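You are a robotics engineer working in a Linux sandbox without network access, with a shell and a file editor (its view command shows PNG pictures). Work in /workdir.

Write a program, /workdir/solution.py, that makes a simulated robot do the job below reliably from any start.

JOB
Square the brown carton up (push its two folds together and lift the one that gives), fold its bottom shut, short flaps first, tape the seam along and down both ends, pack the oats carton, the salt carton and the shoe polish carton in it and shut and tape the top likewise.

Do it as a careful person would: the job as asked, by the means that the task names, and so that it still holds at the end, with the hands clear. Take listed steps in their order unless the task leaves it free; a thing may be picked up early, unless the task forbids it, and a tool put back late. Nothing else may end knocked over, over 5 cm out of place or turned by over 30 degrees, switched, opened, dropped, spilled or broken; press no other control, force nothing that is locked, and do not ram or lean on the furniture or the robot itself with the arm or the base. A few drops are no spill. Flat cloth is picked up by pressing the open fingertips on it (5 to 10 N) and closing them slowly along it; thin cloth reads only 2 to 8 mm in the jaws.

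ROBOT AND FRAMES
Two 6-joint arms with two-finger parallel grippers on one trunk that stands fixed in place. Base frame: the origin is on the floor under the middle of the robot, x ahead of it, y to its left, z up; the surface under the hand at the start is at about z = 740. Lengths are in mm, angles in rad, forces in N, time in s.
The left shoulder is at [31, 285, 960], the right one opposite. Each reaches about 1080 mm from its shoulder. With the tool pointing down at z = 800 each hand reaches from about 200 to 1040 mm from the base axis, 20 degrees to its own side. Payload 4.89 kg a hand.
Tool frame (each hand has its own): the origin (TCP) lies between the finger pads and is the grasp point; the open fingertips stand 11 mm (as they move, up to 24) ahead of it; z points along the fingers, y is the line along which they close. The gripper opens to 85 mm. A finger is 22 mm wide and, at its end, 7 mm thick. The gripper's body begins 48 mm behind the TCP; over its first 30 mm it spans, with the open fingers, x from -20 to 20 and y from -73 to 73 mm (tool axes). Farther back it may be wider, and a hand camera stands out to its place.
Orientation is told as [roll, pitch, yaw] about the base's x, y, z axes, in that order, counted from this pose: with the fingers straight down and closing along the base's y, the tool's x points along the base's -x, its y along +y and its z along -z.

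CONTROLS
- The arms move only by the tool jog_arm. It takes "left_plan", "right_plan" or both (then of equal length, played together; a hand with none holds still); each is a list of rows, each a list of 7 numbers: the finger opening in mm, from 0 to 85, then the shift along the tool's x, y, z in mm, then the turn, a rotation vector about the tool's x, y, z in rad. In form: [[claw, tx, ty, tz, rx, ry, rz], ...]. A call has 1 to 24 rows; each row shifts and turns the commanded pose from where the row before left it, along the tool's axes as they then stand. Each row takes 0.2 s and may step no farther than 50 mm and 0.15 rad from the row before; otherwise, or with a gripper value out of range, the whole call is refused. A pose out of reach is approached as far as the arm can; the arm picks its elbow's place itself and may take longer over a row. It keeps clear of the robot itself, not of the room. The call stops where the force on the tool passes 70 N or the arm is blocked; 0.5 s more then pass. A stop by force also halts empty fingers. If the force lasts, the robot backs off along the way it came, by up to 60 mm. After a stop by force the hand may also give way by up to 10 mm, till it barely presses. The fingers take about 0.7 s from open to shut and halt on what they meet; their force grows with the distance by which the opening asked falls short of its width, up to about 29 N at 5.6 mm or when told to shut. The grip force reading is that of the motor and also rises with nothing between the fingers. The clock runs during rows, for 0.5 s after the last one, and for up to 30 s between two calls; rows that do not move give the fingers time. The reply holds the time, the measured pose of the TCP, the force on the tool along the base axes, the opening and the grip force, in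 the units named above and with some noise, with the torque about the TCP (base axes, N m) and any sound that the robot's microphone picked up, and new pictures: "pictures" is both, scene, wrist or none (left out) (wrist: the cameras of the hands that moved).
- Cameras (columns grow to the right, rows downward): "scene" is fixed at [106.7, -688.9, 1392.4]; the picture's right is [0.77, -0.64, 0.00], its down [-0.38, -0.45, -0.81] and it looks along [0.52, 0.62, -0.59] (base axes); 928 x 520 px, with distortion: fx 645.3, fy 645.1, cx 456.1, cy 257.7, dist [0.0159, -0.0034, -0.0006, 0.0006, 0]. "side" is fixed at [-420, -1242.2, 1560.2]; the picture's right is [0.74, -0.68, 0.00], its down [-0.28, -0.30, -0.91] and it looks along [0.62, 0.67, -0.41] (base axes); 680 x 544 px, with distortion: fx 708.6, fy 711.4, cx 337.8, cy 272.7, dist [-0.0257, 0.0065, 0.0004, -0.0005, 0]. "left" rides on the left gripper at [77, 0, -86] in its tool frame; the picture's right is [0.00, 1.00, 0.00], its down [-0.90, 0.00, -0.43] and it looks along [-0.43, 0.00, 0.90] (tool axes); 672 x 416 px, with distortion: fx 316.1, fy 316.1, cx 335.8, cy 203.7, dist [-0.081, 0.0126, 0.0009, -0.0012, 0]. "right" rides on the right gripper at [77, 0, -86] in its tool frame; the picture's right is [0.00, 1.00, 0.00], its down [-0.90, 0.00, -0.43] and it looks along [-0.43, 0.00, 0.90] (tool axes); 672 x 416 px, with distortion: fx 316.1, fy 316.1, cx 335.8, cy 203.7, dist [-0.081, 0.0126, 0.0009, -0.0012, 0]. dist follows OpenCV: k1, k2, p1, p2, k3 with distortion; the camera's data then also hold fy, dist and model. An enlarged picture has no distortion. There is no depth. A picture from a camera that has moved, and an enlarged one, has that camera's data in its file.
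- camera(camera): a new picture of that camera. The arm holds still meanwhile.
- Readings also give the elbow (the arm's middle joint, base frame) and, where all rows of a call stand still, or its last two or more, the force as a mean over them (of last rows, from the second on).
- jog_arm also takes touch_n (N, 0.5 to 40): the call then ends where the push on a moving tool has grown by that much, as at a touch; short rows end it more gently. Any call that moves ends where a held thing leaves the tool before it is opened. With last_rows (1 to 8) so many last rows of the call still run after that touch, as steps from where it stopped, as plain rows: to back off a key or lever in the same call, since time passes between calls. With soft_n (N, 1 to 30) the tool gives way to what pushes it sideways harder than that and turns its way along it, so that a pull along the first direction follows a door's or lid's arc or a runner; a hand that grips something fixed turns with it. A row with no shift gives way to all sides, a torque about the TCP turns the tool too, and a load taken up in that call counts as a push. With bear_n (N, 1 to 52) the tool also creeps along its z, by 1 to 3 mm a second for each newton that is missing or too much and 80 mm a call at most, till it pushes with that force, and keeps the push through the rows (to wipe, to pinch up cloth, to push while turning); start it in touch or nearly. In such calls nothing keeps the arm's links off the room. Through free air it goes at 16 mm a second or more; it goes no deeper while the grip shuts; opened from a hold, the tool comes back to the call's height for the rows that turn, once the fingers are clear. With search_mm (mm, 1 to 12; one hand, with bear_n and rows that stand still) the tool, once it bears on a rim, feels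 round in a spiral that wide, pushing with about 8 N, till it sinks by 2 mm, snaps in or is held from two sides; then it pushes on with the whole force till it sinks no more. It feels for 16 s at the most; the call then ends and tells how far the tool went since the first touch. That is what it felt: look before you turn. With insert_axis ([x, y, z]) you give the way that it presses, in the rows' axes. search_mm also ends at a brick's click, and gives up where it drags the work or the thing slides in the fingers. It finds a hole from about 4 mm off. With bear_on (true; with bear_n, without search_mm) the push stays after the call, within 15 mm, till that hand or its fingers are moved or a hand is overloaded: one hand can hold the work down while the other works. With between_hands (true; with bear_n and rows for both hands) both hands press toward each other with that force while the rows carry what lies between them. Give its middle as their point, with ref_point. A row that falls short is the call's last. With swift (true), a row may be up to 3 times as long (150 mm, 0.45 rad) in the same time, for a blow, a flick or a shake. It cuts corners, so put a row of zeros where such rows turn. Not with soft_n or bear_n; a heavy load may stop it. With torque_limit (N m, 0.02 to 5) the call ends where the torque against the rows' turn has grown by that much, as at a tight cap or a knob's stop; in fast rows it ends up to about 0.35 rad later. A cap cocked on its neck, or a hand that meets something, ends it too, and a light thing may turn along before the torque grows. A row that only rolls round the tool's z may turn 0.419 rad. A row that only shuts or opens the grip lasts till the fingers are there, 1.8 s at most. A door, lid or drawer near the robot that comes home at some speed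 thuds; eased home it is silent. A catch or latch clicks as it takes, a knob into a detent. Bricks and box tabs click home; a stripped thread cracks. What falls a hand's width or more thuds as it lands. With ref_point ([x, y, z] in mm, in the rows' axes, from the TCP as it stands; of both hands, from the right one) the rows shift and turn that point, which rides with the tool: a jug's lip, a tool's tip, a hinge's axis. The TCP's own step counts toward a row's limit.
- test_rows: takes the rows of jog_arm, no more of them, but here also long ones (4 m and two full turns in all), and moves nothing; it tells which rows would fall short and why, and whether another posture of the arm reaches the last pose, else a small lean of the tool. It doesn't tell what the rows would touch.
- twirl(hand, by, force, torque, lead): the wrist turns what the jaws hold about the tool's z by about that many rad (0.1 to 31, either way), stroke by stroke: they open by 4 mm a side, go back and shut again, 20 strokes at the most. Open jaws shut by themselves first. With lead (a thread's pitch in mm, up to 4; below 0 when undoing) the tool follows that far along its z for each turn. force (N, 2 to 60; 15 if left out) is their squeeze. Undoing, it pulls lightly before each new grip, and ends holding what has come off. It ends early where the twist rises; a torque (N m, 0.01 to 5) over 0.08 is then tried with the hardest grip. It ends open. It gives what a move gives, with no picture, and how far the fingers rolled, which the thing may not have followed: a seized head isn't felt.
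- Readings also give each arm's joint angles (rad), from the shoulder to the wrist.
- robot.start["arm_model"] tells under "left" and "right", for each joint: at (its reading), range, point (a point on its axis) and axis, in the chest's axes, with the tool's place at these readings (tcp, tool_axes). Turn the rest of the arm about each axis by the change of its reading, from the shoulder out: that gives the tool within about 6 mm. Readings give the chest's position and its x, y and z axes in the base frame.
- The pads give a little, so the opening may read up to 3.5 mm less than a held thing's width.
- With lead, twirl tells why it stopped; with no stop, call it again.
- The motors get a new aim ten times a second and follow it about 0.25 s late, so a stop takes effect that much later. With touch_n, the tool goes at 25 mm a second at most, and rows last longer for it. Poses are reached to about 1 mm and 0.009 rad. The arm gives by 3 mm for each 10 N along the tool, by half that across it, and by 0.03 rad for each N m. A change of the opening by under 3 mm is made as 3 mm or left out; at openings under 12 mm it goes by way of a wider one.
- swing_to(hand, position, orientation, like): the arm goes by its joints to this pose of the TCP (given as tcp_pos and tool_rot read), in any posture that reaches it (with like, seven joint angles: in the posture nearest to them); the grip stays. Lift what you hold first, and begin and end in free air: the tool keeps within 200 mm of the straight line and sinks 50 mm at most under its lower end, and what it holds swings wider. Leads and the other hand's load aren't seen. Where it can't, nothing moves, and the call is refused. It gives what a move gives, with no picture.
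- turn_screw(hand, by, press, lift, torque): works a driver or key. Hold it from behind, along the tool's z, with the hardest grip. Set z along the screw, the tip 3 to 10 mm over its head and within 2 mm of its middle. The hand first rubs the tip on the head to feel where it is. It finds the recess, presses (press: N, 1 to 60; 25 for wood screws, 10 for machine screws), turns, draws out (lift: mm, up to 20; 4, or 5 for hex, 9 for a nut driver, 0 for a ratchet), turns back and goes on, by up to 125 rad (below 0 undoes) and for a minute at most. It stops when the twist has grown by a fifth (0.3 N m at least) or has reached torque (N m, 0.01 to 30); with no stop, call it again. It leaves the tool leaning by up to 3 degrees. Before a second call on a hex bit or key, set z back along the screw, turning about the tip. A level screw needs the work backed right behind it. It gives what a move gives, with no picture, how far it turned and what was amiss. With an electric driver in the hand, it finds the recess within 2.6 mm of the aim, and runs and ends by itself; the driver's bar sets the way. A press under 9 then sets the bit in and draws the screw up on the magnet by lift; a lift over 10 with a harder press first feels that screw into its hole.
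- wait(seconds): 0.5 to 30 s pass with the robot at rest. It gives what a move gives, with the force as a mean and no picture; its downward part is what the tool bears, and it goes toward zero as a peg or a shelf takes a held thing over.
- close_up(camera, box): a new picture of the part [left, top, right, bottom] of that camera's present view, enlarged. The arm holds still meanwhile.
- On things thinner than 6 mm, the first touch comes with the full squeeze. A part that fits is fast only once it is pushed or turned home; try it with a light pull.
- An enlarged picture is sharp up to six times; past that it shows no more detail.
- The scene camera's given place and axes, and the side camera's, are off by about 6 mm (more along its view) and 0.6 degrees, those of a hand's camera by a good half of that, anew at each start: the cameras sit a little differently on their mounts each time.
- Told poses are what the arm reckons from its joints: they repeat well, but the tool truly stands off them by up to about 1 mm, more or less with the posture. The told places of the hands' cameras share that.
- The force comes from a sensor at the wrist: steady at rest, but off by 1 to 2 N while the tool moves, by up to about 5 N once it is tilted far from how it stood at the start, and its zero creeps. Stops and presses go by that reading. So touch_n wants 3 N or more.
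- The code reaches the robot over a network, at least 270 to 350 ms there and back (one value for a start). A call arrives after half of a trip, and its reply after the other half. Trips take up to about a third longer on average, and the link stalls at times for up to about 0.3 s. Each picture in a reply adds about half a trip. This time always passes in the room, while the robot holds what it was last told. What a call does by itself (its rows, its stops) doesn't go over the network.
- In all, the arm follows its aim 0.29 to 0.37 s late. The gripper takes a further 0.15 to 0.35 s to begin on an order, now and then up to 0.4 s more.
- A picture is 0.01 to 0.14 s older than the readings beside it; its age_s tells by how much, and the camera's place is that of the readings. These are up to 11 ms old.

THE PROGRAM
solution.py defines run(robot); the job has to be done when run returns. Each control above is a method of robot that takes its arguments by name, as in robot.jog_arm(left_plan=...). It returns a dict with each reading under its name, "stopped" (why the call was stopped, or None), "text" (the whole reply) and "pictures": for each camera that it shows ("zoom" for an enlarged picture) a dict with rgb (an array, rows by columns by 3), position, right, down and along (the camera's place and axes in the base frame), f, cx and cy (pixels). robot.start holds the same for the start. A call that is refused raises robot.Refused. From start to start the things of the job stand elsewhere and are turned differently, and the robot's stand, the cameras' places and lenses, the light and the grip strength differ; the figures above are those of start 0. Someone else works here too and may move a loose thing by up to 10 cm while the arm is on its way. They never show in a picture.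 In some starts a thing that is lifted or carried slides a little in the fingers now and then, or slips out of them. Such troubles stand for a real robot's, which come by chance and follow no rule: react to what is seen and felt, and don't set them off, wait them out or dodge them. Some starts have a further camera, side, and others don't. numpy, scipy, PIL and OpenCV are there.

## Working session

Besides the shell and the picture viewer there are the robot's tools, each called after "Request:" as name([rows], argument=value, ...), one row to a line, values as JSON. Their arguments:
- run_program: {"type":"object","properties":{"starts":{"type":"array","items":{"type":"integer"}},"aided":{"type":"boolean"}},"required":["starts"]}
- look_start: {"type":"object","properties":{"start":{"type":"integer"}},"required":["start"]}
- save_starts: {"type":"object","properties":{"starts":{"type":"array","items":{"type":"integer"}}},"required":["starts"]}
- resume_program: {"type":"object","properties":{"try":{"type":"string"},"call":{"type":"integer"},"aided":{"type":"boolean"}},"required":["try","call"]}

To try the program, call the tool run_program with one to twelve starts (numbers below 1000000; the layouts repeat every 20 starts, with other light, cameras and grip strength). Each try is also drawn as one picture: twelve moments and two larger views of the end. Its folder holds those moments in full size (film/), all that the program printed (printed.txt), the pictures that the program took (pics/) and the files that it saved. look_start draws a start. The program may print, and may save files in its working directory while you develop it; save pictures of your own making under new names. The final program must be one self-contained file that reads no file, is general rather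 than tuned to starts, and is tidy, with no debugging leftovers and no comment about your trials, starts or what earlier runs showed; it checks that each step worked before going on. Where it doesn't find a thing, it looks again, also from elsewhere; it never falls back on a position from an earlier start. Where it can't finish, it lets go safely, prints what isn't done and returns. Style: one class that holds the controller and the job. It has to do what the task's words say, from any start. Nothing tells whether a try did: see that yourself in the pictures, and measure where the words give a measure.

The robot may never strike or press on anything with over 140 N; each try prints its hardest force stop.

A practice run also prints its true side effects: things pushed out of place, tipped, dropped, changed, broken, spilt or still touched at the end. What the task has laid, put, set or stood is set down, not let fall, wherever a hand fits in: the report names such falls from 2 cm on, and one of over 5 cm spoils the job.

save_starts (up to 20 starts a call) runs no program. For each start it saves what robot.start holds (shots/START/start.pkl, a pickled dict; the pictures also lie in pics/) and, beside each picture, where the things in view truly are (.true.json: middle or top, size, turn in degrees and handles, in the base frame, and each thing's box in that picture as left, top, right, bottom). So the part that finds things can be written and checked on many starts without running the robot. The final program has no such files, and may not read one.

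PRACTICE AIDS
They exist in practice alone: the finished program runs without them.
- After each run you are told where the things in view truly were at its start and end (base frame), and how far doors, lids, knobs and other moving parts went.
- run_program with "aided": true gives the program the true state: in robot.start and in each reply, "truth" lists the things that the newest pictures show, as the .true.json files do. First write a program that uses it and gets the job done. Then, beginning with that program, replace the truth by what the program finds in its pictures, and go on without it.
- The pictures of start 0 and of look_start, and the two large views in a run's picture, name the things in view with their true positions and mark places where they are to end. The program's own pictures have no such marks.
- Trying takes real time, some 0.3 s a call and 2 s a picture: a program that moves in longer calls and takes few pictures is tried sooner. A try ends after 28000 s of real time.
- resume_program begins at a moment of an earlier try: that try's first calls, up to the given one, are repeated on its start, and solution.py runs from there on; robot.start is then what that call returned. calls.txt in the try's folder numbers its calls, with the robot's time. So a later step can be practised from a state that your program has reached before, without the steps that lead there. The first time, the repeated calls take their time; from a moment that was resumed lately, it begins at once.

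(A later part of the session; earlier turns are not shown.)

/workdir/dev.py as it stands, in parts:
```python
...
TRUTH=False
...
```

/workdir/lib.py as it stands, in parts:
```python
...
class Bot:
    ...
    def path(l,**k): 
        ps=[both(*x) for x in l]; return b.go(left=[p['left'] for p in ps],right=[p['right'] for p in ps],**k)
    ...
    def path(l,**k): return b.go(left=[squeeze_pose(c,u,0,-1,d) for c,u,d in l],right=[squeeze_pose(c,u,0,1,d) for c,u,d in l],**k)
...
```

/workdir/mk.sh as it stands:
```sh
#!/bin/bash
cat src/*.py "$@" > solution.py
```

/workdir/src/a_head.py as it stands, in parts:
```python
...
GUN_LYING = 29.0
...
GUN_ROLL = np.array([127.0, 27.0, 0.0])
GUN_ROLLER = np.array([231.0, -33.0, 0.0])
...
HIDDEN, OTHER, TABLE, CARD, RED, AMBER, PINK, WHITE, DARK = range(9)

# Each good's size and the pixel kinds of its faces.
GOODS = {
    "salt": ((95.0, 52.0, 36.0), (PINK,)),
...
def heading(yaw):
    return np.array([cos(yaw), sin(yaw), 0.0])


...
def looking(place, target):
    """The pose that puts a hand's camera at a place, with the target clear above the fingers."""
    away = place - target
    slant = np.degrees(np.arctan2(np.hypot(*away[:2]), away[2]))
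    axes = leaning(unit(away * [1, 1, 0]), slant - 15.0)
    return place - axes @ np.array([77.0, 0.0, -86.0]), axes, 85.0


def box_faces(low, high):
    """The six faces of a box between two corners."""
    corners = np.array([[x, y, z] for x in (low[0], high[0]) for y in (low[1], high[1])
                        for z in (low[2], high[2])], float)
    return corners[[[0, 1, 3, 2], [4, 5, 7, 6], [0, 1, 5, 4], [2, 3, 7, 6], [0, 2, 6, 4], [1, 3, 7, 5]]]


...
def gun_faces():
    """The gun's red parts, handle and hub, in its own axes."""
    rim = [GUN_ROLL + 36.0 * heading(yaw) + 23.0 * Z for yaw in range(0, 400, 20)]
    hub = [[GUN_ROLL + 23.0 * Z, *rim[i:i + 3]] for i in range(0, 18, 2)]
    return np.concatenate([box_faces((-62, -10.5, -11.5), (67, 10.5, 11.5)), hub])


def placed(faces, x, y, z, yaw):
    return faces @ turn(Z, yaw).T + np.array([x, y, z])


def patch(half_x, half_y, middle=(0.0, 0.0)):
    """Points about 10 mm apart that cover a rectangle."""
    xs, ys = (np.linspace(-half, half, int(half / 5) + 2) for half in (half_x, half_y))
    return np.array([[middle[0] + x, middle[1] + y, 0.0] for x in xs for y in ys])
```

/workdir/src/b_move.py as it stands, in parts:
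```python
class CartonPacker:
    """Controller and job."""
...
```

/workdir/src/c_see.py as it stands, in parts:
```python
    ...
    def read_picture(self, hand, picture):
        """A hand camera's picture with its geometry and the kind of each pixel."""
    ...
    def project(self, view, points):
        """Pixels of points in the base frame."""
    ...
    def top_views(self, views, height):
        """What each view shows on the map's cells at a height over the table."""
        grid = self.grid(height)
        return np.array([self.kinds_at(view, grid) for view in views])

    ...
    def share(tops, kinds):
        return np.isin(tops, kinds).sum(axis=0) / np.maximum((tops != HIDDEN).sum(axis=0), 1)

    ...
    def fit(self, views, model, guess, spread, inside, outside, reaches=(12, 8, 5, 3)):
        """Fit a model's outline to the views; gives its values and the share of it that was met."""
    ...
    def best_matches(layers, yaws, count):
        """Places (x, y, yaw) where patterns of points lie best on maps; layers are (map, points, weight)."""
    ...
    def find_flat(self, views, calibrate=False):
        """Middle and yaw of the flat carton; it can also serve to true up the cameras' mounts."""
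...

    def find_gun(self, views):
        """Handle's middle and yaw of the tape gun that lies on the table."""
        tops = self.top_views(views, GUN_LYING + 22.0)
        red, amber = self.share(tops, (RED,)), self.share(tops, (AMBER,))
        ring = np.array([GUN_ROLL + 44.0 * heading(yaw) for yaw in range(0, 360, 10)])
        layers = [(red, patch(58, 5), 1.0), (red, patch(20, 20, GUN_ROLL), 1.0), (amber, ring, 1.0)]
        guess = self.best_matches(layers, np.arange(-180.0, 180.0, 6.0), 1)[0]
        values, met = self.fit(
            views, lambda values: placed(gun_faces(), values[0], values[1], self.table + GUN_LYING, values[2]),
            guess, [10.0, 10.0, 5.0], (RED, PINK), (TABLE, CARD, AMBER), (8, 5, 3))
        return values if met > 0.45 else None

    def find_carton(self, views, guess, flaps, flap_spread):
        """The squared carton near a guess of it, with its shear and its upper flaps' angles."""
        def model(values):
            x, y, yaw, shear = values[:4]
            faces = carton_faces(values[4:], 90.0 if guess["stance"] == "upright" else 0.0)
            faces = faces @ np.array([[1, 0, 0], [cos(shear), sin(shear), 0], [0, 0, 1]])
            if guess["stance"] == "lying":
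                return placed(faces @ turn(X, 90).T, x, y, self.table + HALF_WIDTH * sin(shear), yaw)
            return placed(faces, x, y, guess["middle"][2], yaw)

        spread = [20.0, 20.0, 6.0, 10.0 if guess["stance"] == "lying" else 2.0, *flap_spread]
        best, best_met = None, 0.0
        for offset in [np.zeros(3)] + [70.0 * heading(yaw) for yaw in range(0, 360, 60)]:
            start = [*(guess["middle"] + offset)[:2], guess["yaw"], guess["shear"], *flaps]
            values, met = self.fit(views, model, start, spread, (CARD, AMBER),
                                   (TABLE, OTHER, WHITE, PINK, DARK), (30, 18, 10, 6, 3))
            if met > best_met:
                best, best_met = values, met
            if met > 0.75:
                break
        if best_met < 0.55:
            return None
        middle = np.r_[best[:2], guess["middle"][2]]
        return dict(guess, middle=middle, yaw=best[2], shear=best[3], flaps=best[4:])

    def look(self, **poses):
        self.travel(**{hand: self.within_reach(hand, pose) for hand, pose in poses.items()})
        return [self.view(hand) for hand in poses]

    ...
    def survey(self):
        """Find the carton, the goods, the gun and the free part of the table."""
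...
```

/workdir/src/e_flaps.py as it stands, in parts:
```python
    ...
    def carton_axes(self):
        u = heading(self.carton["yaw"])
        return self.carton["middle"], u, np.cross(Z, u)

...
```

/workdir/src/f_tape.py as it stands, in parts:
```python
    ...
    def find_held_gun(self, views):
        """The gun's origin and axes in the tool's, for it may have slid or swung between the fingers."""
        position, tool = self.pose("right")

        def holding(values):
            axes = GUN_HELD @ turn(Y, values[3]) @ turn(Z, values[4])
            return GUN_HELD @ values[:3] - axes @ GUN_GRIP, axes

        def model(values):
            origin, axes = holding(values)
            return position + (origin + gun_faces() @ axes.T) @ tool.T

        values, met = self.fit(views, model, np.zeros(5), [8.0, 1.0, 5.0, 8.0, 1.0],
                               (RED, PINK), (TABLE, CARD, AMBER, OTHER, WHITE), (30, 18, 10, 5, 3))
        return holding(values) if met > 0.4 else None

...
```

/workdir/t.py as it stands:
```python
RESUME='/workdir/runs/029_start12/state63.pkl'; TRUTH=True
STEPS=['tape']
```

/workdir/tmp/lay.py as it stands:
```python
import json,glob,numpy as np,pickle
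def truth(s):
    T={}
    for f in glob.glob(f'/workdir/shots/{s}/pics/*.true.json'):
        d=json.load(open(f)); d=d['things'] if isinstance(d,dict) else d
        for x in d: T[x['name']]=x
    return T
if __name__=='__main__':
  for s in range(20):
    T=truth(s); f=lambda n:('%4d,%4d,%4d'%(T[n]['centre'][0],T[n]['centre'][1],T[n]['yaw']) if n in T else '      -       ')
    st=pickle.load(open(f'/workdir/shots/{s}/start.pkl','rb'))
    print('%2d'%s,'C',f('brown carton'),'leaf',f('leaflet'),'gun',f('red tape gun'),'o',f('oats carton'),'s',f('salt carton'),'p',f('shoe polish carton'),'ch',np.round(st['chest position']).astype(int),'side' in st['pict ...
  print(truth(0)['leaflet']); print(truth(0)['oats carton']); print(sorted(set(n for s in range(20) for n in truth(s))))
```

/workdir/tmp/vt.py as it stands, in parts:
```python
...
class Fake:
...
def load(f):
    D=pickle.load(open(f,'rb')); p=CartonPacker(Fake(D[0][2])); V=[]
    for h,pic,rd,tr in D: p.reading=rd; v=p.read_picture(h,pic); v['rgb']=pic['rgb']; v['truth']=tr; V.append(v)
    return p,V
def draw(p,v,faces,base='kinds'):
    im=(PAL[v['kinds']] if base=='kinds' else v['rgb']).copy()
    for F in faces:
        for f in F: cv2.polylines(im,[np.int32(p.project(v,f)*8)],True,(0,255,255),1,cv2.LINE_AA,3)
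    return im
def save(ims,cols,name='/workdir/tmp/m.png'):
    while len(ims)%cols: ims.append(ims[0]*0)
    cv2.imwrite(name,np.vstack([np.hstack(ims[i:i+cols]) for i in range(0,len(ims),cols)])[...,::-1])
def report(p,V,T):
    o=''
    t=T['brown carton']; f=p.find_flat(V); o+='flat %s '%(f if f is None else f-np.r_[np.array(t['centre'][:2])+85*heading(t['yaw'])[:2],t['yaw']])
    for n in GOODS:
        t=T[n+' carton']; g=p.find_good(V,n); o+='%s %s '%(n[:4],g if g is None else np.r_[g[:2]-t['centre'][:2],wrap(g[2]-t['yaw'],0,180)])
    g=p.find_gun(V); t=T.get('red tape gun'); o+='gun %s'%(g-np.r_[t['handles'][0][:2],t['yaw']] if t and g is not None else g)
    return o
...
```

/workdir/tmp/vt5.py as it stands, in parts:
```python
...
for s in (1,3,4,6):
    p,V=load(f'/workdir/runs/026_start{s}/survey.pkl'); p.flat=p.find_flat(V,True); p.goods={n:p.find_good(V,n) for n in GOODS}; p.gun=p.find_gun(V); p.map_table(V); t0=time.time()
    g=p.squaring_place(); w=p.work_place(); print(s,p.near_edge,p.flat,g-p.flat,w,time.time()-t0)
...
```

View /workdir/tmp/m.png

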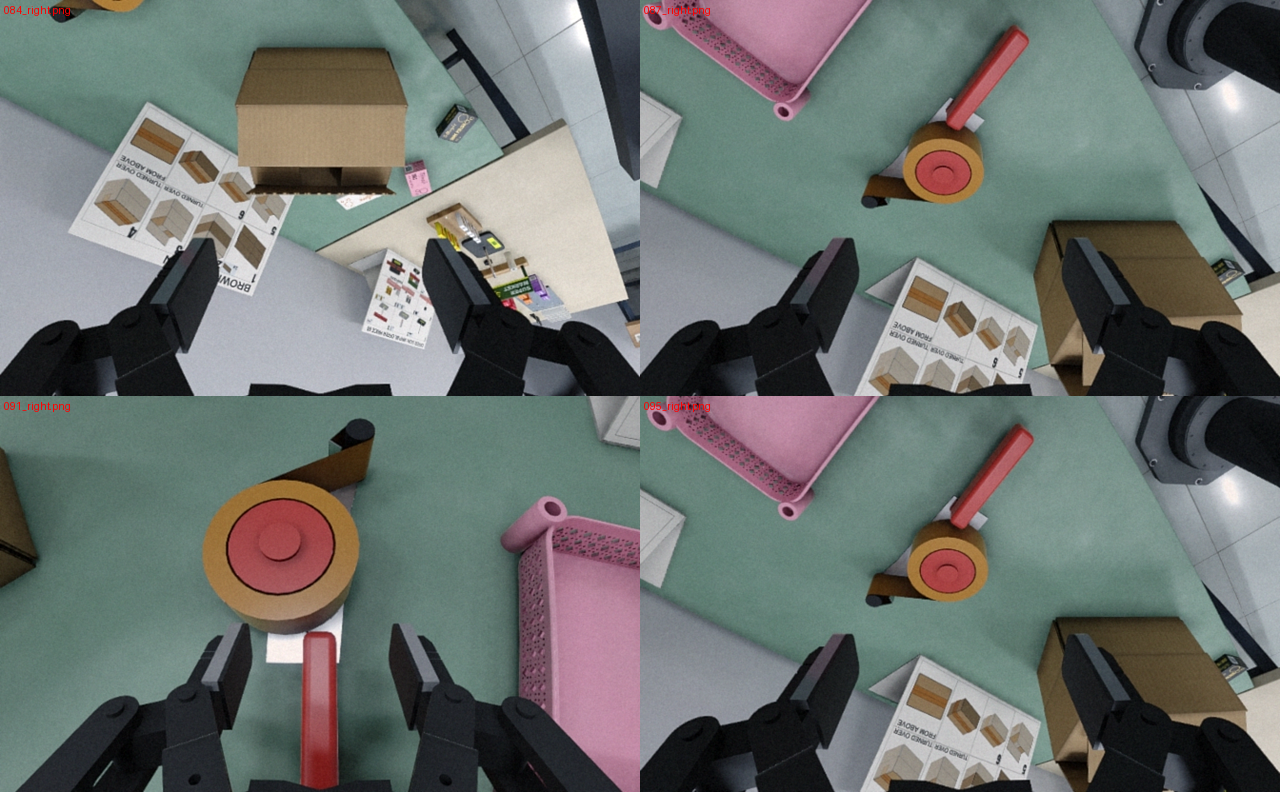

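```bash
cd /workdir && cat > tmp/sh.py <<'E'
"""offline: load shots.pkl of a run + a state pickle"""
import sys; sys.path[:0]=['/workdir/tmp']
from vt import *
def shots(run,state=None):
    D=pickle.load(open(f'/workdir/runs/{run}/shots.pkl','rb'))
    st=pickle.load(open('/workdir/shots/0/start.pkl','rb'))
    p=CartonPacker(Fake(st))
    if state: p.__dict__.update(pickle.load(open('/workdir/runs/'+state,'rb')))
    V={}
    for h,pic,rd,tr,n in D:
        p.reading=rd; v=p.read_picture(h,pic); v['rgb']=pic['rgb']; v['reading']=rd
        if isinstance(tr,dict): tr=tr['things']
        v['truth']={x['name']:x for x in tr or []}; V[n]=v
    return p,V
E
cat > tmp/a.py <<'E'
from sh import *
p,V=shots('030_start12','029_start12/state63.pkl')
print(p.table,p.gun,p.mount)
ims=[]
for n in (65,68,71,74):
    v=V[n]; t=v['truth']['red tape gun']; g=p.find_gun([v]); print(n,g,t['handles'],t['yaw'])
    values, met = p.fit([v], lambda values: placed(gun_faces(), values[0], values[1], p.table + GUN_LYING, values[2]), p.gun, [10.0, 10.0, 5.0], (RED, PINK), (TABLE, CARD, AMBER), (18,12,8, 5, 3)); print(values,met)
    ims.append(draw(p,v,[placed(gun_faces(),values[0],values[1],p.table+GUN_LYING,values[2])]))
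save(ims[:2],2)
E
cd tmp && python a.py
```

```text
740.35 [ 526.1 -586.8    1.2] {'left': array([-1. , -0. ,  4.8, -0. ,  0.1,  0.1]), 'right': array([ 0.4, -2.8,  3.3,  0.1,  0.1,  0.1])}
65 [ 532.1 -604.9    9.8] [[530.0, -604.0, 769.0]] 10.0
[ 531.8 -604.1    9.5] 0.7
68 None [[530.0, -604.0, 769.0]] 10.0
[ 524.8 -585.4    1.1] 0.3802083333333333
71 [ 532.2 -604.4    9.8] [[530.0, -604.0, 769.0]] 10.0
[ 532.3 -604.7    9.9] 0.648854961832061
74 None [[530.0, -604.0, 769.0]] 10.0
[ 525.1 -586.3    1.6] 0.3487179487179487
```

View /workdir/tmp/m.png

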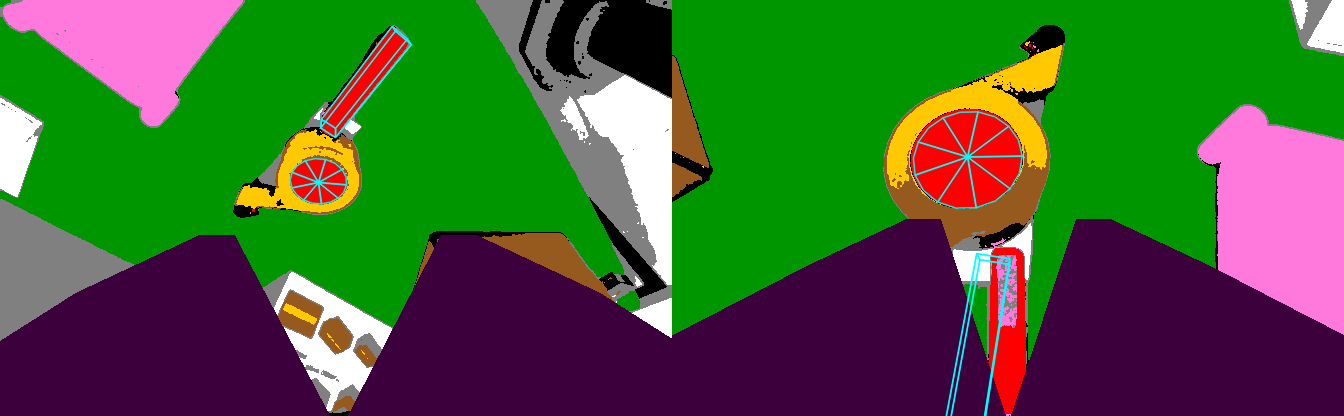

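```bash
cd /workdir && python - <<'E'
import re
s=open('src/c_see.py').read()
a=s.index('    def find_gun(self'); b=s.index('    def find_carton(self')
s=s[:a]+'''    def find_gun(self, views):
        """Handle's middle and yaw of the tape gun that lies on the table."""
        hub, handle = (self.top_views(views, GUN_LYING + height) for height in (23.0, 8.0))
        ring = np.array([GUN_ROLL + 45.0 * heading(yaw) for yaw in range(0, 360, 10)])
        sides = np.concatenate([patch(45, 1, (-10, side)) for side in (22, -22)])
        layers = [(self.share(handle, (RED, PINK)), patch(58, 7), 1.0), (self.share(handle, (TABLE,)), sides, 0.5),
                  (self.share(hub, (RED,)), patch(23, 23, GUN_ROLL), 1.0), (self.share(hub, (AMBER,)), ring, 1.0)]
        guess = self.best_matches(layers, np.arange(-180.0, 180.0, 4.0), 1)[0]
        values, met = self.fit(
            views, lambda values: placed(gun_faces(), values[0], values[1], self.table + GUN_LYING, values[2]),
            guess, [10.0, 10.0, 5.0], *GUN_KINDS)
        return values if met > 0.5 else None

'''+s[b:]
open('src/c_see.py','w').write(s)
s=open('src/a_head.py').read()
s=s.replace('''
# Each good's size''','''GUN_KINDS = (RED, PINK), (TABLE, CARD, AMBER, DARK, WHITE)

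# Each good's size''')
open('src/a_head.py','w').write(s)
s=open('src/f_tape.py').read()
s=s.replace('''[8.0, 1.0, 5.0, 8.0, 1.0],
                               (RED, PINK), (TABLE, CARD, AMBER, OTHER, WHITE), (30, 18, 10, 5, 3))''','''[8.0, 1.0, 5.0, 8.0, 1.0], *GUN_KINDS, (30, 18, 10, 5, 3))''')
open('src/f_tape.py','w').write(s)
E
cat > tmp/a.py <<'E'
from sh import *
p,V=shots('030_start12','029_start12/state63.pkl')
F=p.fit
def fit(*a):
    r=F(*a); p.met=r[1]; p.guess=a[2]; return r
p.fit=fit
for n in (65,68,71,74):
    v=V[n]; t=v['truth']['red tape gun']; g=p.find_gun([v]); print(n,g,p.met,p.guess,t['handles'],t['yaw'])
p2,V=shots('029_start12'); p2.mount=p.mount; print(p2.find_gun([V[n] for n in V if n<10]))
for s in (1,3,4,6):
    p,V=load(f'/workdir/runs/026_start{s}/survey.pkl'); T=truth(s); F=p.fit; p.fit=fit; p.find_flat(V,True); print(s,report(p,V,T),p.met)
E
cd tmp && python a.py
```

```text
65 [ 532.  -604.2    9.6] 0.8359375 [ 535. -609.   12.] [[530.0, -604.0, 769.0]] 10.0
68 [ 532.7 -604.3   10.8] 0.5583756345177665 [ 538. -603.    8.] [[530.0, -604.0, 769.0]] 10.0
71 [ 532.2 -604.1    9.7] 0.7938931297709924 [ 535. -609.   12.] [[530.0, -604.0, 769.0]] 10.0
74 [ 532.8 -603.6    9.6] 0.583756345177665 [ 538. -603.    8.] [[530.0, -604.0, 769.0]] 10.0
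[ 530.9 -603.1    8.7]Traceback (most recent call last):
  File "/workdir/tmp/a.py", line 11, in <module>
    p,V=load(f'/workdir/runs/026_start{s}/survey.pkl'); T=truth(s); F=p.fit; p.fit=fit; p.find_flat(V,True); print(s,report(p,V,T),p.met)
        ~~~~^^^^^^^^^^^^^^^^^^^^^^^^^^^^^^^^^^^^^^^^^^
  File "/workdir/tmp/vt.py", line 10, in load
    D=pickle.load(open(f,'rb')); p=CartonPacker(Fake(D[0][2])); V=[]
                                   ~~~~~~~~~~~~^^^^^^^^^^^^^^^
  File "<string>", line 162, in __init__
KeyError: 'arm_model'
```

```bash
cd /workdir && sed -i "s|p=CartonPacker(Fake(D\[0\]\[2\]))|p=CartonPacker(Fake(pickle.load(open('/workdir/shots/0/start.pkl','rb'))))|" tmp/vt.py && cat > tmp/a.py <<'E'
from sh import *
for s in (1,3,4,6):
    p,V=load(f'/workdir/runs/026_start{s}/survey.pkl'); T=truth(s); p.find_flat(V,True); print(s,report(p,V,T))
p,V=shots('030_start12','029_start12/state63.pkl')
def gf(q):
    c=np.array([q[0],q[1],0]); rim=[c+q[2]*heading(y)+q[3]*Z for y in range(0,400,20)]
    hub=[[c+q[3]*Z,*rim[i:i+3]] for i in range(0,18,2)]
    return placed(np.concatenate([box_faces((q[4],-q[6],-q[7]),(q[5],q[6],q[7])),hub]),530+q[8],-604+q[9],769,10)
vs=[V[65],V[68],V[71]]
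q,met=p.fit(vs,gf,[127,27,36,23,-62,67,10.5,11.5,0,0],[4,4,3,5,4,4,2,2,.1,2],*GUN_KINDS); print(q,met)
im=draw(p,V[68],[gf(q)],'rgb'); im2=draw(p,V[68],[placed(gun_faces(),532.7,-604.3,769,10.8)],'rgb')
save([cv2.resize(i[:,190:460],None,fx=2,fy=2) for i in (im,im2)],2)
E
cd tmp && python a.py
```

```text
1 flat [ 1.1 -0.4 -0.1] salt [-3.2 -0.8  0.5] oats [0.4 0.2 0.4] shoe [4.5 0.7 1.4] gun [ 3.9 -0.   0.2]
3 flat [1.3 0.4 0.5] salt [-1.   0.7  0.6] oats [0.3 1.2 0.7] shoe [ 0.7  0.5 -1.3] gun [4.6 1.1 0.2]
4 flat [ 1.9 -1.  -0.1] salt [ 1.6 -1.7 -1.7] oats [3.4 0.8 0.2] shoe [ 2.1  0.3 -0.5] gun [ 618.5 -537.8   16.1]
6 flat [-0.6  0.1  0.1] salt [-2.9  1.4  0.6] oats [-0.6  0.6 -0.2] shoe [-1.   0.8 -1.3] gun [ 582.9 -703.9    9.7]
[129.9  27.   37.3  22.1 -60.2  70.   10.3  13.2   0.   -0.2] 0.8539325842696629
```

View /workdir/tmp/m.png

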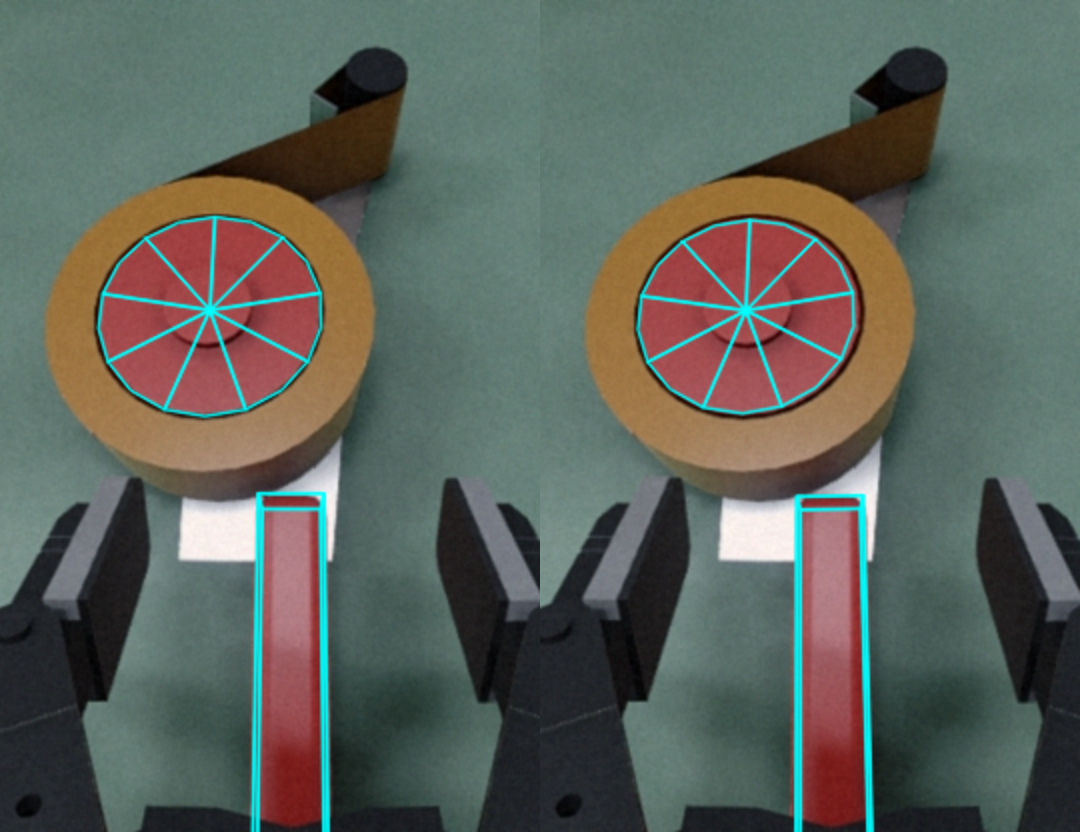

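```bash
cd /workdir && python - <<'E'
s=open('src/a_head.py').read()
s=s.replace("36.0 * heading(yaw) + 23.0 * Z","37.3 * heading(yaw) + 22.0 * Z").replace("GUN_ROLL + 23.0 * Z","GUN_ROLL + 22.0 * Z").replace("box_faces((-62, -10.5, -11.5), (67, 10.5, 11.5))","box_faces((-63, -10.5, -13), (67, 10.5, 13))")
open('src/a_head.py','w').write(s)
s=open('src/c_see.py').read()
s=s.replace("for height in (23.0, 8.0)","for height in (22.0, 8.0)")
open('src/c_see.py','w').write(s)
E
cat > tmp/a.py <<'E'
from sh import *
p,V=shots('030_start12','029_start12/state63.pkl')
F=p.fit
def fit(*a):
    r=F(*a); p.met=r[1]; p.guess=a[2]; return r
p.fit=fit
for n in (65,68):
    v=V[n]; g=p.find_gun([v]); print(n,g,p.met,[p.project(v,placed(GUN_ROLLER+z*Z,g[0],g[1],769,g[2])) for z in (22,26)])
E
cd tmp && python a.py; cd ..; ./mk.sh dev.py t.py
```

```text
65 [ 532.9 -603.9    9.7] 0.8125 [array([241.2, 210.6]), array([240.6, 212.6])]
68 [ 532.6 -603.7   10.1] 0.8787878787878788 [array([376.2,  39.1]), array([376.8,  35. ])]
```

Request:
resume_program(try="029_start12", call=63, aided=true)

```text
start 12: the program ran to its end; ended at 317 s after 52 calls; force stops 0; side effects: none; picture: runs/031_start12/film.png
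truly, at the start (base frame, mm): brown carton middle [595.0, -130.0, 742.0], turned -90.0 degrees; oats carton middle [731.0, 108.0, 760.0], turned -9.0 degrees; brown carton inside top [550.0, -130.0, 828.0], turned -90.0 degrees; salt carton middle [596.0, 176.0, 758.0], turned 69.0 degrees; shoe polish carton middle [440.0, 84.0, 755.0], turned -153.0 degrees; brown carton right top flap middle [685.0, -335.0, 745.0], turned to -0.0 degrees (shut 90.0, open 0.0); brown carton back top flap middle [689.0, -300.0, 752.0], turned to 0.0 degrees (shut 90.0, open 0.0); brown carton right wall middle [595.0, -335.0, 745.0], turned to 2.0 degrees (shut 90.0, open 0.0); brown carton back wall middle [595.0, -300.0, 752.0], turned to 178.0 degrees (shut 90.0, open 0.0); red tape gun middle [619.0, -571.0, 769.0], turned 10.0 degrees; brown carton right bottom flap middle [505.0, -335.0, 745.0], turned to -0.0 degrees (shut 90.0, open 0.0); brown carton back bottom flap middle [501.0, -300.0, 752.0], turned to 0.0 degrees (shut 90.0, open 0.0); eight tile middle [590.0, 410.0, 777.0], turned -90.0 degrees; seven tile middle [660.0, 410.0, 777.0], turned -90.0 degrees; brown carton front top flap middle [689.0, -130.0, 742.0], turned to 0.0 degrees (shut 90.0, open 0.0); three tile middle [590.0, 460.0, 777.0], turned -90.0 degrees
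truly, at the end (base frame, mm): brown carton middle [539.0, -233.0, 876.0], turned -45.0 degrees; oats carton middle [731.0, 108.0, 760.0], turned -9.0 degrees; brown carton inside top [600.0, -171.0, 921.0], turned -45.0 degrees; salt carton middle [596.0, 176.0, 758.0], turned 69.0 degrees; shoe polish carton middle [440.0, 84.0, 755.0], turned -153.0 degrees; brown carton left bottom flap middle [544.0, -116.0, 923.0], turned to 89.7 degrees (shut 90.0, open 0.0); brown carton front bottom flap middle [569.0, -202.0, 927.0], turned to 89.8 degrees (shut 90.0, open 0.0); brown carton left wall middle [513.0, -86.0, 876.0], turned to 89.9 degrees (shut 90.0, open 0.0); brown carton back bottom flap middle [631.0, -140.0, 927.0], turned to 90.0 degrees (shut 90.0, open 0.0); brown carton right bottom flap middle [656.0, -227.0, 923.0], turned to 89.7 degrees (shut 90.0, open 0.0); brown carton back wall middle [661.0, -110.0, 876.0], turned to 90.1 degrees (shut 90.0, open 0.0); brown carton right wall middle [687.0, -257.0, 876.0], turned to 89.9 degrees (shut 90.0, open 0.0)
truly, parts that move: brown carton right top flap turns from 90 (shut) to 0 (open) degrees: -0 at the start, -0 to -0 on the way, -0 at the end; brown carton back top flap turns from 90 (shut) to 0 (open) degrees: 0 at the start, 0 to 1.1 on the way, 1.1 at the end; brown carton right wall turns from 90 (shut) to 0 (open) degrees: 2 at the start, 2 to 89.9 on the way, 89.9 at the end; brown carton back wall turns from 90 (shut) to 0 (open) degrees: 178 at the start, 90.1 to 178 on the way, 90.1 at the end; brown carton right bottom flap turns from 90 (shut) to 0 (open) degrees: -0 at the start, -0 to 89.7 on the way, 89.7 at the end; brown carton back bottom flap turns from 90 (shut) to 0 (open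) degrees: 0 at the start, 0 to 90 on the way, 90 at the end; brown carton front top flap turns from 90 (shut) to 0 (open) degrees: 0 at the start, 0 to 1.5 on the way, 0.7 at the end; brown carton front bottom flap turns from 90 (shut) to 0 (open) degrees: 42.5 at the start, 42.5 to 90 on the way, 89.8 at the end
  see 78 bottom up [ 598.8 -179.2  876.9] y-45.5 sh90 [73.7 75.7 42.2 43.6] met 0.93 | c[ 599.  -178.5  876. ] y-45.0 t90 bb=42 bw=90 fb=42 lb=87 lw=90 rb=87 rw=90 
  see 115 bottom up [ 599.9 -171.9  876.9] y-44.9 sh90 [89.6 89.5 92.3 95.1] met 0.92 | c[ 600.  -171.5  876. ] y-45.0 t90 bb=90 bw=90 fb=90 lb=90 lw=90 rb=90 rw=90 
tape done at call 115
```

View /workdir/runs/031_start12/film.png

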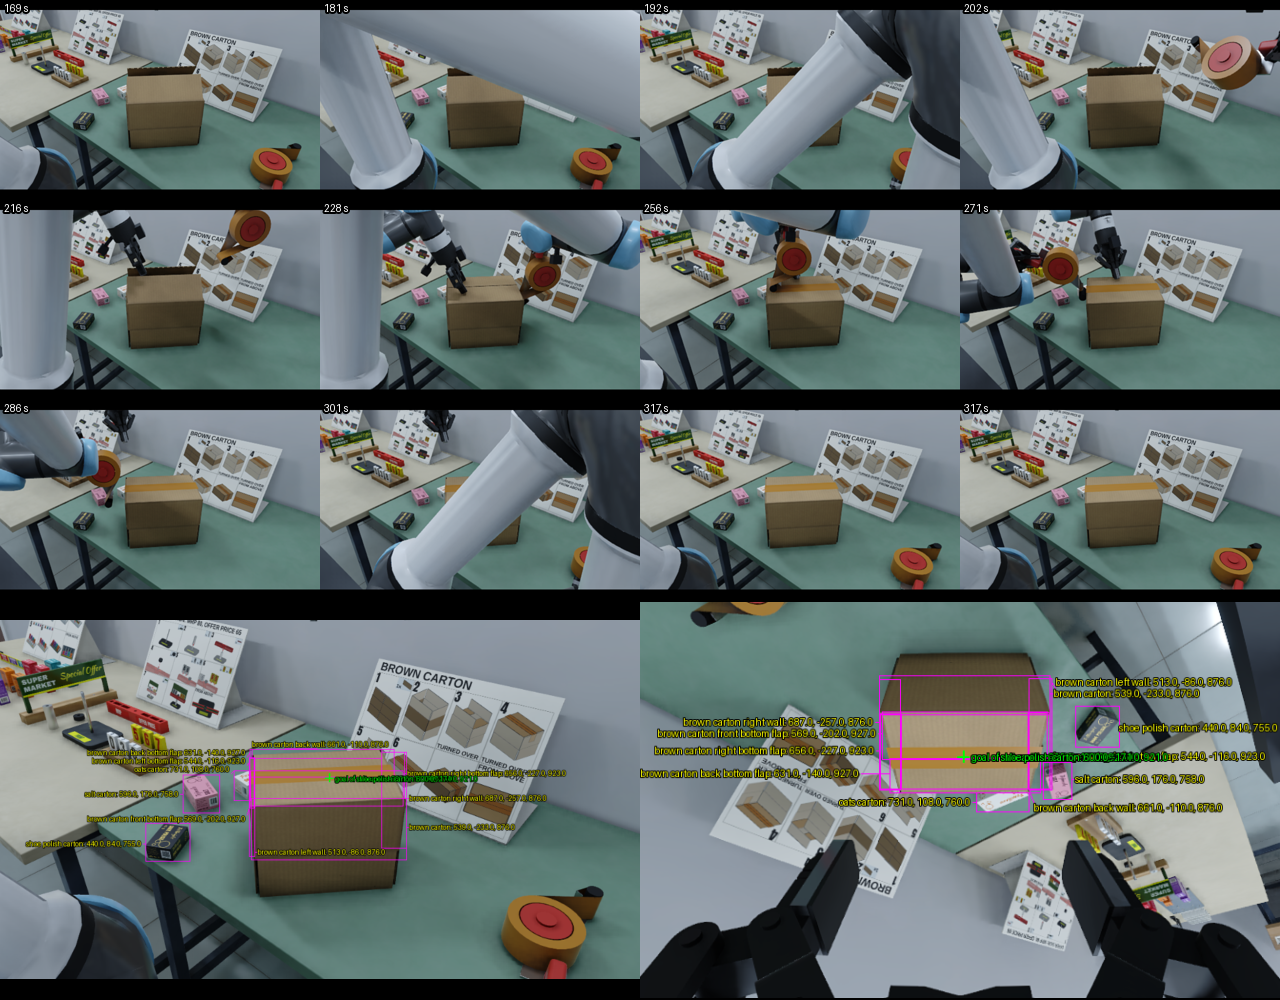

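```bash
cd /workdir && tail -n +7 runs/031_start12/moves.txt | sed 's/ t90.*bb=/ bb=/; s/bw=[0-9]* //; s/lw=.*//; s/<lay_tape//;s/<tape//' | cut -c1-150
```

```text
70 jog fetch_gun | r[ 570 -598  771] F[ 1.1  0.  -1.2] g60 c[ 599.  -178.5  876. ] y-45.0 bb=42 fb=42 lb=87 
71 jog grip<fetch_gun | r[ 570 -598  771] F[ 1.5  0.7 -1.2] g22 c[ 599.  -178.5  876. ] y-45.0 bb=42 fb=42 lb=87 
72 jog fetch_gun | r[ 571 -597  831] F[ 1.2  0.4 -6.3] g22 c[ 599.  -178.5  876. ] y-45.0 bb=42 fb=42 lb=87 
73 jog swing_gun | r[ 567 -572 1170] F[ 1.4 -0.5 -7.2] g22 c[ 599.  -178.5  876. ] y-45.0 bb=42 fb=42 lb=87 
74 jog swing_gun | r[ 724 -389 1208] F[ 1.7 -0.5 -7.7] g22 c[ 599.  -178.5  876. ] y-45.0 bb=42 fb=42 lb=87 
75 jog swing_gun | r[ 765 -351 1219] F[ 0.9 -0.7 -7.5] g22 c[ 599.  -178.5  876. ] y-45.0 bb=42 fb=42 lb=87 
76 cam view c[ 599.  -178.5  876. ] y-45.0 bb=42 fb=42 lb=87 
77 jog travel<look | l[ 440  -21 1240] F[ 0.2  0.  -0.7] g85 c[ 599.  -178.5  876. ] y-45.0 bb=42 fb=42 lb=87 
78 cam view<look c[ 599.  -178.5  876. ] y-45.0 bb=42 fb=42 lb=87 
79 jog travel | l[ 551 -130 1014] F[-0.1  0.3 -0.8] g85 c[ 599.  -178.5  876. ] y-45.0 bb=42 fb=42 lb=87 
80 jog lay_tape | l[ 552 -131  948] F[ 1.6 -2.5  9.7] g88 c[ 599.5 -178.5  876. ] y-45.0 bb=81 fb=81 lb=89 
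81 jog press | l[ 553 -131  945] F[ 1.2 -2.  10.1] g88 c[ 599.5 -178.5  876. ] y-45.0 bb=85 fb=85 lb=89 
82 jog lay_tape | r[ 738 -316 1064] F[ 1.8 -0.6 -7.5] g22 c[ 599.5 -178.5  876. ] y-45.0 bb=85 fb=85 lb=90 
83 jog press | r[ 730 -309 1064] F[ 2.1 -0.3 -7.2] g22 c[ 599.5 -178.5  876. ] y-45.0 bb=85 fb=86 lb=90 
84 jog press | r[ 726 -305 1064] F[ 4.6 -3.1 -7. ] g22 c[ 599.  -177.5  876.5] y-45.0 bb=85 fb=86 lb=90 
85 jog lay_tape | r[ 716 -295 1135] F[ 1.4 -0.2 -4.9] g22 c[ 599.5 -177.5  876. ] y-45.0 bb=88 fb=88 lb=90 
86 jog press | r[ 710 -289 1134] F[ 2.3 -0.7 -4.9] g22 c[ 599.5 -177.5  876. ] y-45.0 bb=88 fb=88 lb=90 
87 jog press | r[ 710 -289 1133] F[ 2.4 -0.7 -4.1] g22 c[ 599.5 -177.5  876. ] y-45.0 bb=89 fb=89 lb=90 
88 jog press | r[ 711 -289 1132] F[ 2.6 -0.8 -3. ] g22 c[ 599.5 -177.5  876. ] y-45.0 bb=90 fb=90 lb=90 
89 jog press | r[ 710 -289 1131] F[ 2.7 -0.7 -0.7] g22 c[ 599.5 -177.5  876. ] y-45.0 bb=90 fb=90 lb=90 
90 jog lay_tape | r[ 663 -241 1131] F[ 2.  -1.5  0.3] g22 c[ 599.5 -177.5  876. ] y-45.0 bb=90 fb=90 lb=90 
91 jog lay_tape | l[ 636 -116  968] F[ 1.2 -0.7  0.5] g0 c[ 599.5 -177.5  876. ] y-45.0 bb=90 fb=90 lb=90 
92 jog press | l[ 635 -116  955] F[ 1.4 -0.8  2.6] g0 c[ 599.5 -177.5  876. ] y-45.0 bb=90 fb=90 lb=90 
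93 jog press | l[ 635 -116  955] F[ 0.3 -0.3  8.1] g0 c[ 599.5 -177.5  876. ] y-45.0 bb=90 fb=90 lb=90 
94 jog press | l[ 635 -116  955] F[ 0.4 -0.1 10.3] g0 c[ 599.5 -177.5  876. ] y-45.0 bb=90 fb=90 lb=90 
95 jog lay_tape | r[ 565 -141 1131] F[ 2.9 -1.6 -4.5] g22 c[ 599.5 -177.5  876. ] y-45.0 bb=90 fb=90 lb=90 
96 jog lay_tape | r[ 557 -133 1131] F[ 2.8 -0.9 -3.1] g22 c[ 599.5 -177.5  876. ] y-45.0 bb=90 fb=90 lb=90 
97 jog lay_tape | r[ 464  -37 1118] F[ 2.7  0.6 -6.6] g22 c[ 599.5 -177.5  876. ] y-45.0 bb=90 fb=90 lb=90 
98 jog lay_tape | r[ 394   34 1034] F[ 2.4  0.5 -6.1] g22 c[ 599.5 -177.5  876. ] y-45.0 bb=90 fb=90 lb=90 
99 jog press | r[ 400   28 1036] F[-1.8  4.6 -5.8] g22 c[ 600. -178.  876.] y-45.0 bb=90 fb=90 lb=90 
100 jog press | r[ 400   28 1036] F[ 0.   3.3 -6.6] g22 c[ 600. -178.  876.] y-45.0 bb=90 fb=90 lb=90 
101 jog lay_tape | r[ 399   28 1000] F[-1.4  3.4 -4.6] g22 c[ 600. -178.  876.] y-45.0 bb=90 fb=90 lb=90 
102 jog lay_tape | r[ 451  -24 1056] F[-1.2  4.1 -5.8] g22 c[ 600. -178.  876.] y-45.0 bb=90 fb=90 lb=90 
103 jog lay_tape | r[ 418    9 1066] F[ 1.8  0.8 -6.5] g22 c[ 600. -178.  876.] y-45.0 bb=90 fb=90 lb=90 
104 jog lay_tape | l[ 634   35 1055] F[ 1.1 -0.8 -0.3] g0 c[ 600.  -171.5  876. ] y-45.0 bb=90 fb=90 lb=90 
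105 jog lay_tape | r[ 444  -19 1181] F[ 1.4  0.3 -8. ] g22 c[ 600.  -171.5  876. ] y-45.0 bb=90 fb=90 lb=90 
106 jog swing_gun<put_gun_back | r[ 539 -447 1169] F[ 1.3  0.1 -6.1] g22 c[ 600.  -171.5  876. ] y-45.0 bb=90 fb=90 lb=90 
107 jog swing_gun<put_gun_back | r[ 571 -598  807] F[ 2.3  0.3 -5.7] g22 c[ 600.  -171.5  876. ] y-45.0 bb=90 fb=90 lb=90 
108 jog put_gun_back | r[ 571 -598  776] F[ 2.   0.5 -5.6] g22 c[ 600.  -171.5  876. ] y-45.0 bb=90 fb=90 lb=90 
109 jog put_gun_back | r[ 571 -598  771] F[ 1.2  0.9 -4.8] g22 STOP  the force on the tool c c[ 600.  -171.5  876. ] y-45.0 bb=90 fb=90 lb=90 
110 jog grip<put_gun_back | r[ 571 -599  771] F[ 0.8  0.  -2.1] g61 c[ 600.  -171.5  876. ] y-45.0 bb=90 fb=90 lb=90 
111 jog put_gun_back | r[ 572 -598  861] F[ 1.9  0.5 -2.6] g61 c[ 600.  -171.5  876. ] y-45.0 bb=90 fb=90 lb=90 
112 jog travel<look | l[ 502   -4 1185] F[ 0.  -0.1 -0.8] g85 | r[ 484 -421 1186] F[ 1.6 -0.3 -2.3] g85 c[ 600.  -171.5  876. ] y-45.0 bb=90 fb=90 lb=
113 jog travel<look | l[ 441  -20 1241] F[-0.4 -0.4 -1.2] g85 | r[ 440 -338 1240] F[ 1.3 -0.2 -1.4] g85 c[ 600.  -171.5  876. ] y-45.0 bb=90 fb=90 lb=
114 cam view<look c[ 600.  -171.5  876. ] y-45.0 bb=90 fb=90 lb=90 
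115 cam view<look c[ 600.  -171.5  876. ] y-45.0 bb=90 fb=90 lb=90 
```

```bash
cd /workdir && cat > t.py <<'E'
RESUME='/workdir/runs/031_start12/state115.pkl'; TRUTH=True
def ends(p):
    m,u,v=p.carton_axes()
    p.look(left=looking(m-330*u+260*Z,m-100*u),right=looking(m+300*u-80*v+300*Z,m+100*u))
STEPS=[ends,'stand_upright','pack']
E
./mk.sh dev.py t.py
```

```text
(no output)
```

Request:
resume_program(try="031_start12", call=115, aided=true)

```text
start 12: the program ran to its end; ended at 525 s after 77 calls; force stops 0; side effects: none; picture: runs/032_start12/film.png
truly, at the start (base frame, mm): brown carton middle [595.0, -130.0, 742.0], turned -90.0 degrees; oats carton middle [731.0, 108.0, 760.0], turned -9.0 degrees; brown carton inside top [550.0, -130.0, 828.0], turned -90.0 degrees; salt carton middle [596.0, 176.0, 758.0], turned 69.0 degrees; shoe polish carton middle [440.0, 84.0, 755.0], turned -153.0 degrees; brown carton right top flap middle [685.0, -335.0, 745.0], turned to -0.0 degrees (shut 90.0, open 0.0); brown carton back top flap middle [689.0, -300.0, 752.0], turned to 0.0 degrees (shut 90.0, open 0.0); brown carton right wall middle [595.0, -335.0, 745.0], turned to 2.0 degrees (shut 90.0, open 0.0); brown carton back wall middle [595.0, -300.0, 752.0], turned to 178.0 degrees (shut 90.0, open 0.0); red tape gun middle [619.0, -571.0, 769.0], turned 10.0 degrees; brown carton right bottom flap middle [505.0, -335.0, 745.0], turned to -0.0 degrees (shut 90.0, open 0.0); brown carton back bottom flap middle [501.0, -300.0, 752.0], turned to 0.0 degrees (shut 90.0, open 0.0); eight tile middle [590.0, 410.0, 777.0], turned -90.0 degrees; seven tile middle [660.0, 410.0, 777.0], turned -90.0 degrees; brown carton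 front top flap middle [689.0, -130.0, 742.0], turned to 0.0 degrees (shut 90.0, open 0.0); three tile middle [590.0, 460.0, 777.0], turned -90.0 degrees
truly, at the end (base frame, mm): brown carton middle [662.0, -118.0, 794.0], turned -45.0 degrees; oats carton middle [566.0, -157.0, 767.0], turned -136.0 degrees; salt carton middle [618.0, -207.0, 765.0], turned -135.0 degrees; shoe polish carton middle [572.0, -156.0, 802.0], turned 45.0 degrees; brown carton back top flap middle [539.0, -241.0, 886.0], turned to 0.9 degrees (shut 90.0, open 0.0); brown carton left top flap middle [514.0, -94.0, 883.0], turned to -0.0 degrees (shut 90.0, open 0.0); brown carton front top flap middle [661.0, -119.0, 887.0], turned to 0.6 degrees (shut 90.0, open 0.0); brown carton right top flap middle [686.0, -266.0, 883.0], turned to -0.0 degrees (shut 90.0, open 0.0); brown carton back wall middle [539.0, -241.0, 792.0], turned to 90.1 degrees (shut 90.0, open 0.0); brown carton left wall middle [514.0, -94.0, 793.0], turned to 89.9 degrees (shut 90.0, open 0.0); brown carton left bottom flap middle [545.0, -124.0, 746.0], turned to 89.7 degrees (shut 90.0, open 0.0); brown carton back bottom flap middle [570.0, -211.0, 742.0], turned to 89.6 degrees (shut 90.0, open 0.0); brown carton right wall middle [687.0, -266.0, 793.0], turned to 89.9 degrees (shut 90.0, open 0.0); brown carton front bottom flap middle [632.0, -149.0, 742.0], turned to 89.6 degrees (shut 90.0, open 0.0); brown carton right bottom flap middle [656.0, -235.0, 746.0], turned to 89.7 degrees (shut 90.0, open 0.0); leaflet middle [969.0, -215.0, 873.0], turned -90.0 degrees
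truly, parts that move: brown carton right top flap turns from 90 (shut) to 0 (open) degrees: -0 at the start, -0 to -0 on the way, -0 at the end; brown carton back top flap turns from 90 (shut) to 0 (open) degrees: 0 at the start, 0 to 1.1 on the way, 0.9 at the end; brown carton right wall turns from 90 (shut) to 0 (open) degrees: 2 at the start, 2 to 89.9 on the way, 89.9 at the end; brown carton back wall turns from 90 (shut) to 0 (open) degrees: 178 at the start, 90.1 to 178 on the way, 90.1 at the end; brown carton right bottom flap turns from 90 (shut) to 0 (open) degrees: -0 at the start, -0 to 89.7 on the way, 89.7 at the end; brown carton back bottom flap turns from 90 (shut) to 0 (open) degrees: 0 at the start, 0 to 90 on the way, 89.6 at the end; brown carton front top flap turns from 90 (shut) to 0 (open) degrees: 0 at the start, 0 to 1.5 on the way, 0.6 at the end; brown carton front bottom flap turns from 90 (shut) to 0 (open) degrees: 42.5 at the start, 42.5 to 90 on the way, 89.6 at the end
ends done at call 118
  see 142 upright [ 601.3 -180.6  792.9] y-44.9 sh90 [ 0.5 -0.3  1.6 -0.3] met 0.95 | c[ 600.5 -180.   793. ] y-45.0 t90 bb=90 bw=90 fb=90 lb=90 lw=90 rb=90 rw=90 
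stand_upright done at call 142
  see 145 upright [ 601.2 -181.1  792.9] y-45.2 sh90 [ 0.8 -0.4  1.5  0.1] met 0.93 | c[ 600.5 -180.   793. ] y-45.0 t90 bb=90 bw=90 fb=90 lb=90 lw=90 rb=90 rw=90 
  see 161 upright [ 601.4 -180.8  792.9] y-44.8 sh90 [ 0.6 -0.2  1.7 -0.2] met 0.94 | c[ 600.5 -180.   793. ] y-45.0 t90 bb=90 bw=90 fb=90 lb=90 lw=90 rb=90 rw=90 
  see 178 upright [ 601.5 -180.7  792.9] y-44.9 sh90 [ 0.5 -0.2  1.4 -0.3] met 0.95 | c[ 600.5 -180.   793. ] y-45.0 t90 bb=90 bw=90 fb=90 lb=90 lw=90 rb=90 rw=90 
pack done at call 192
```

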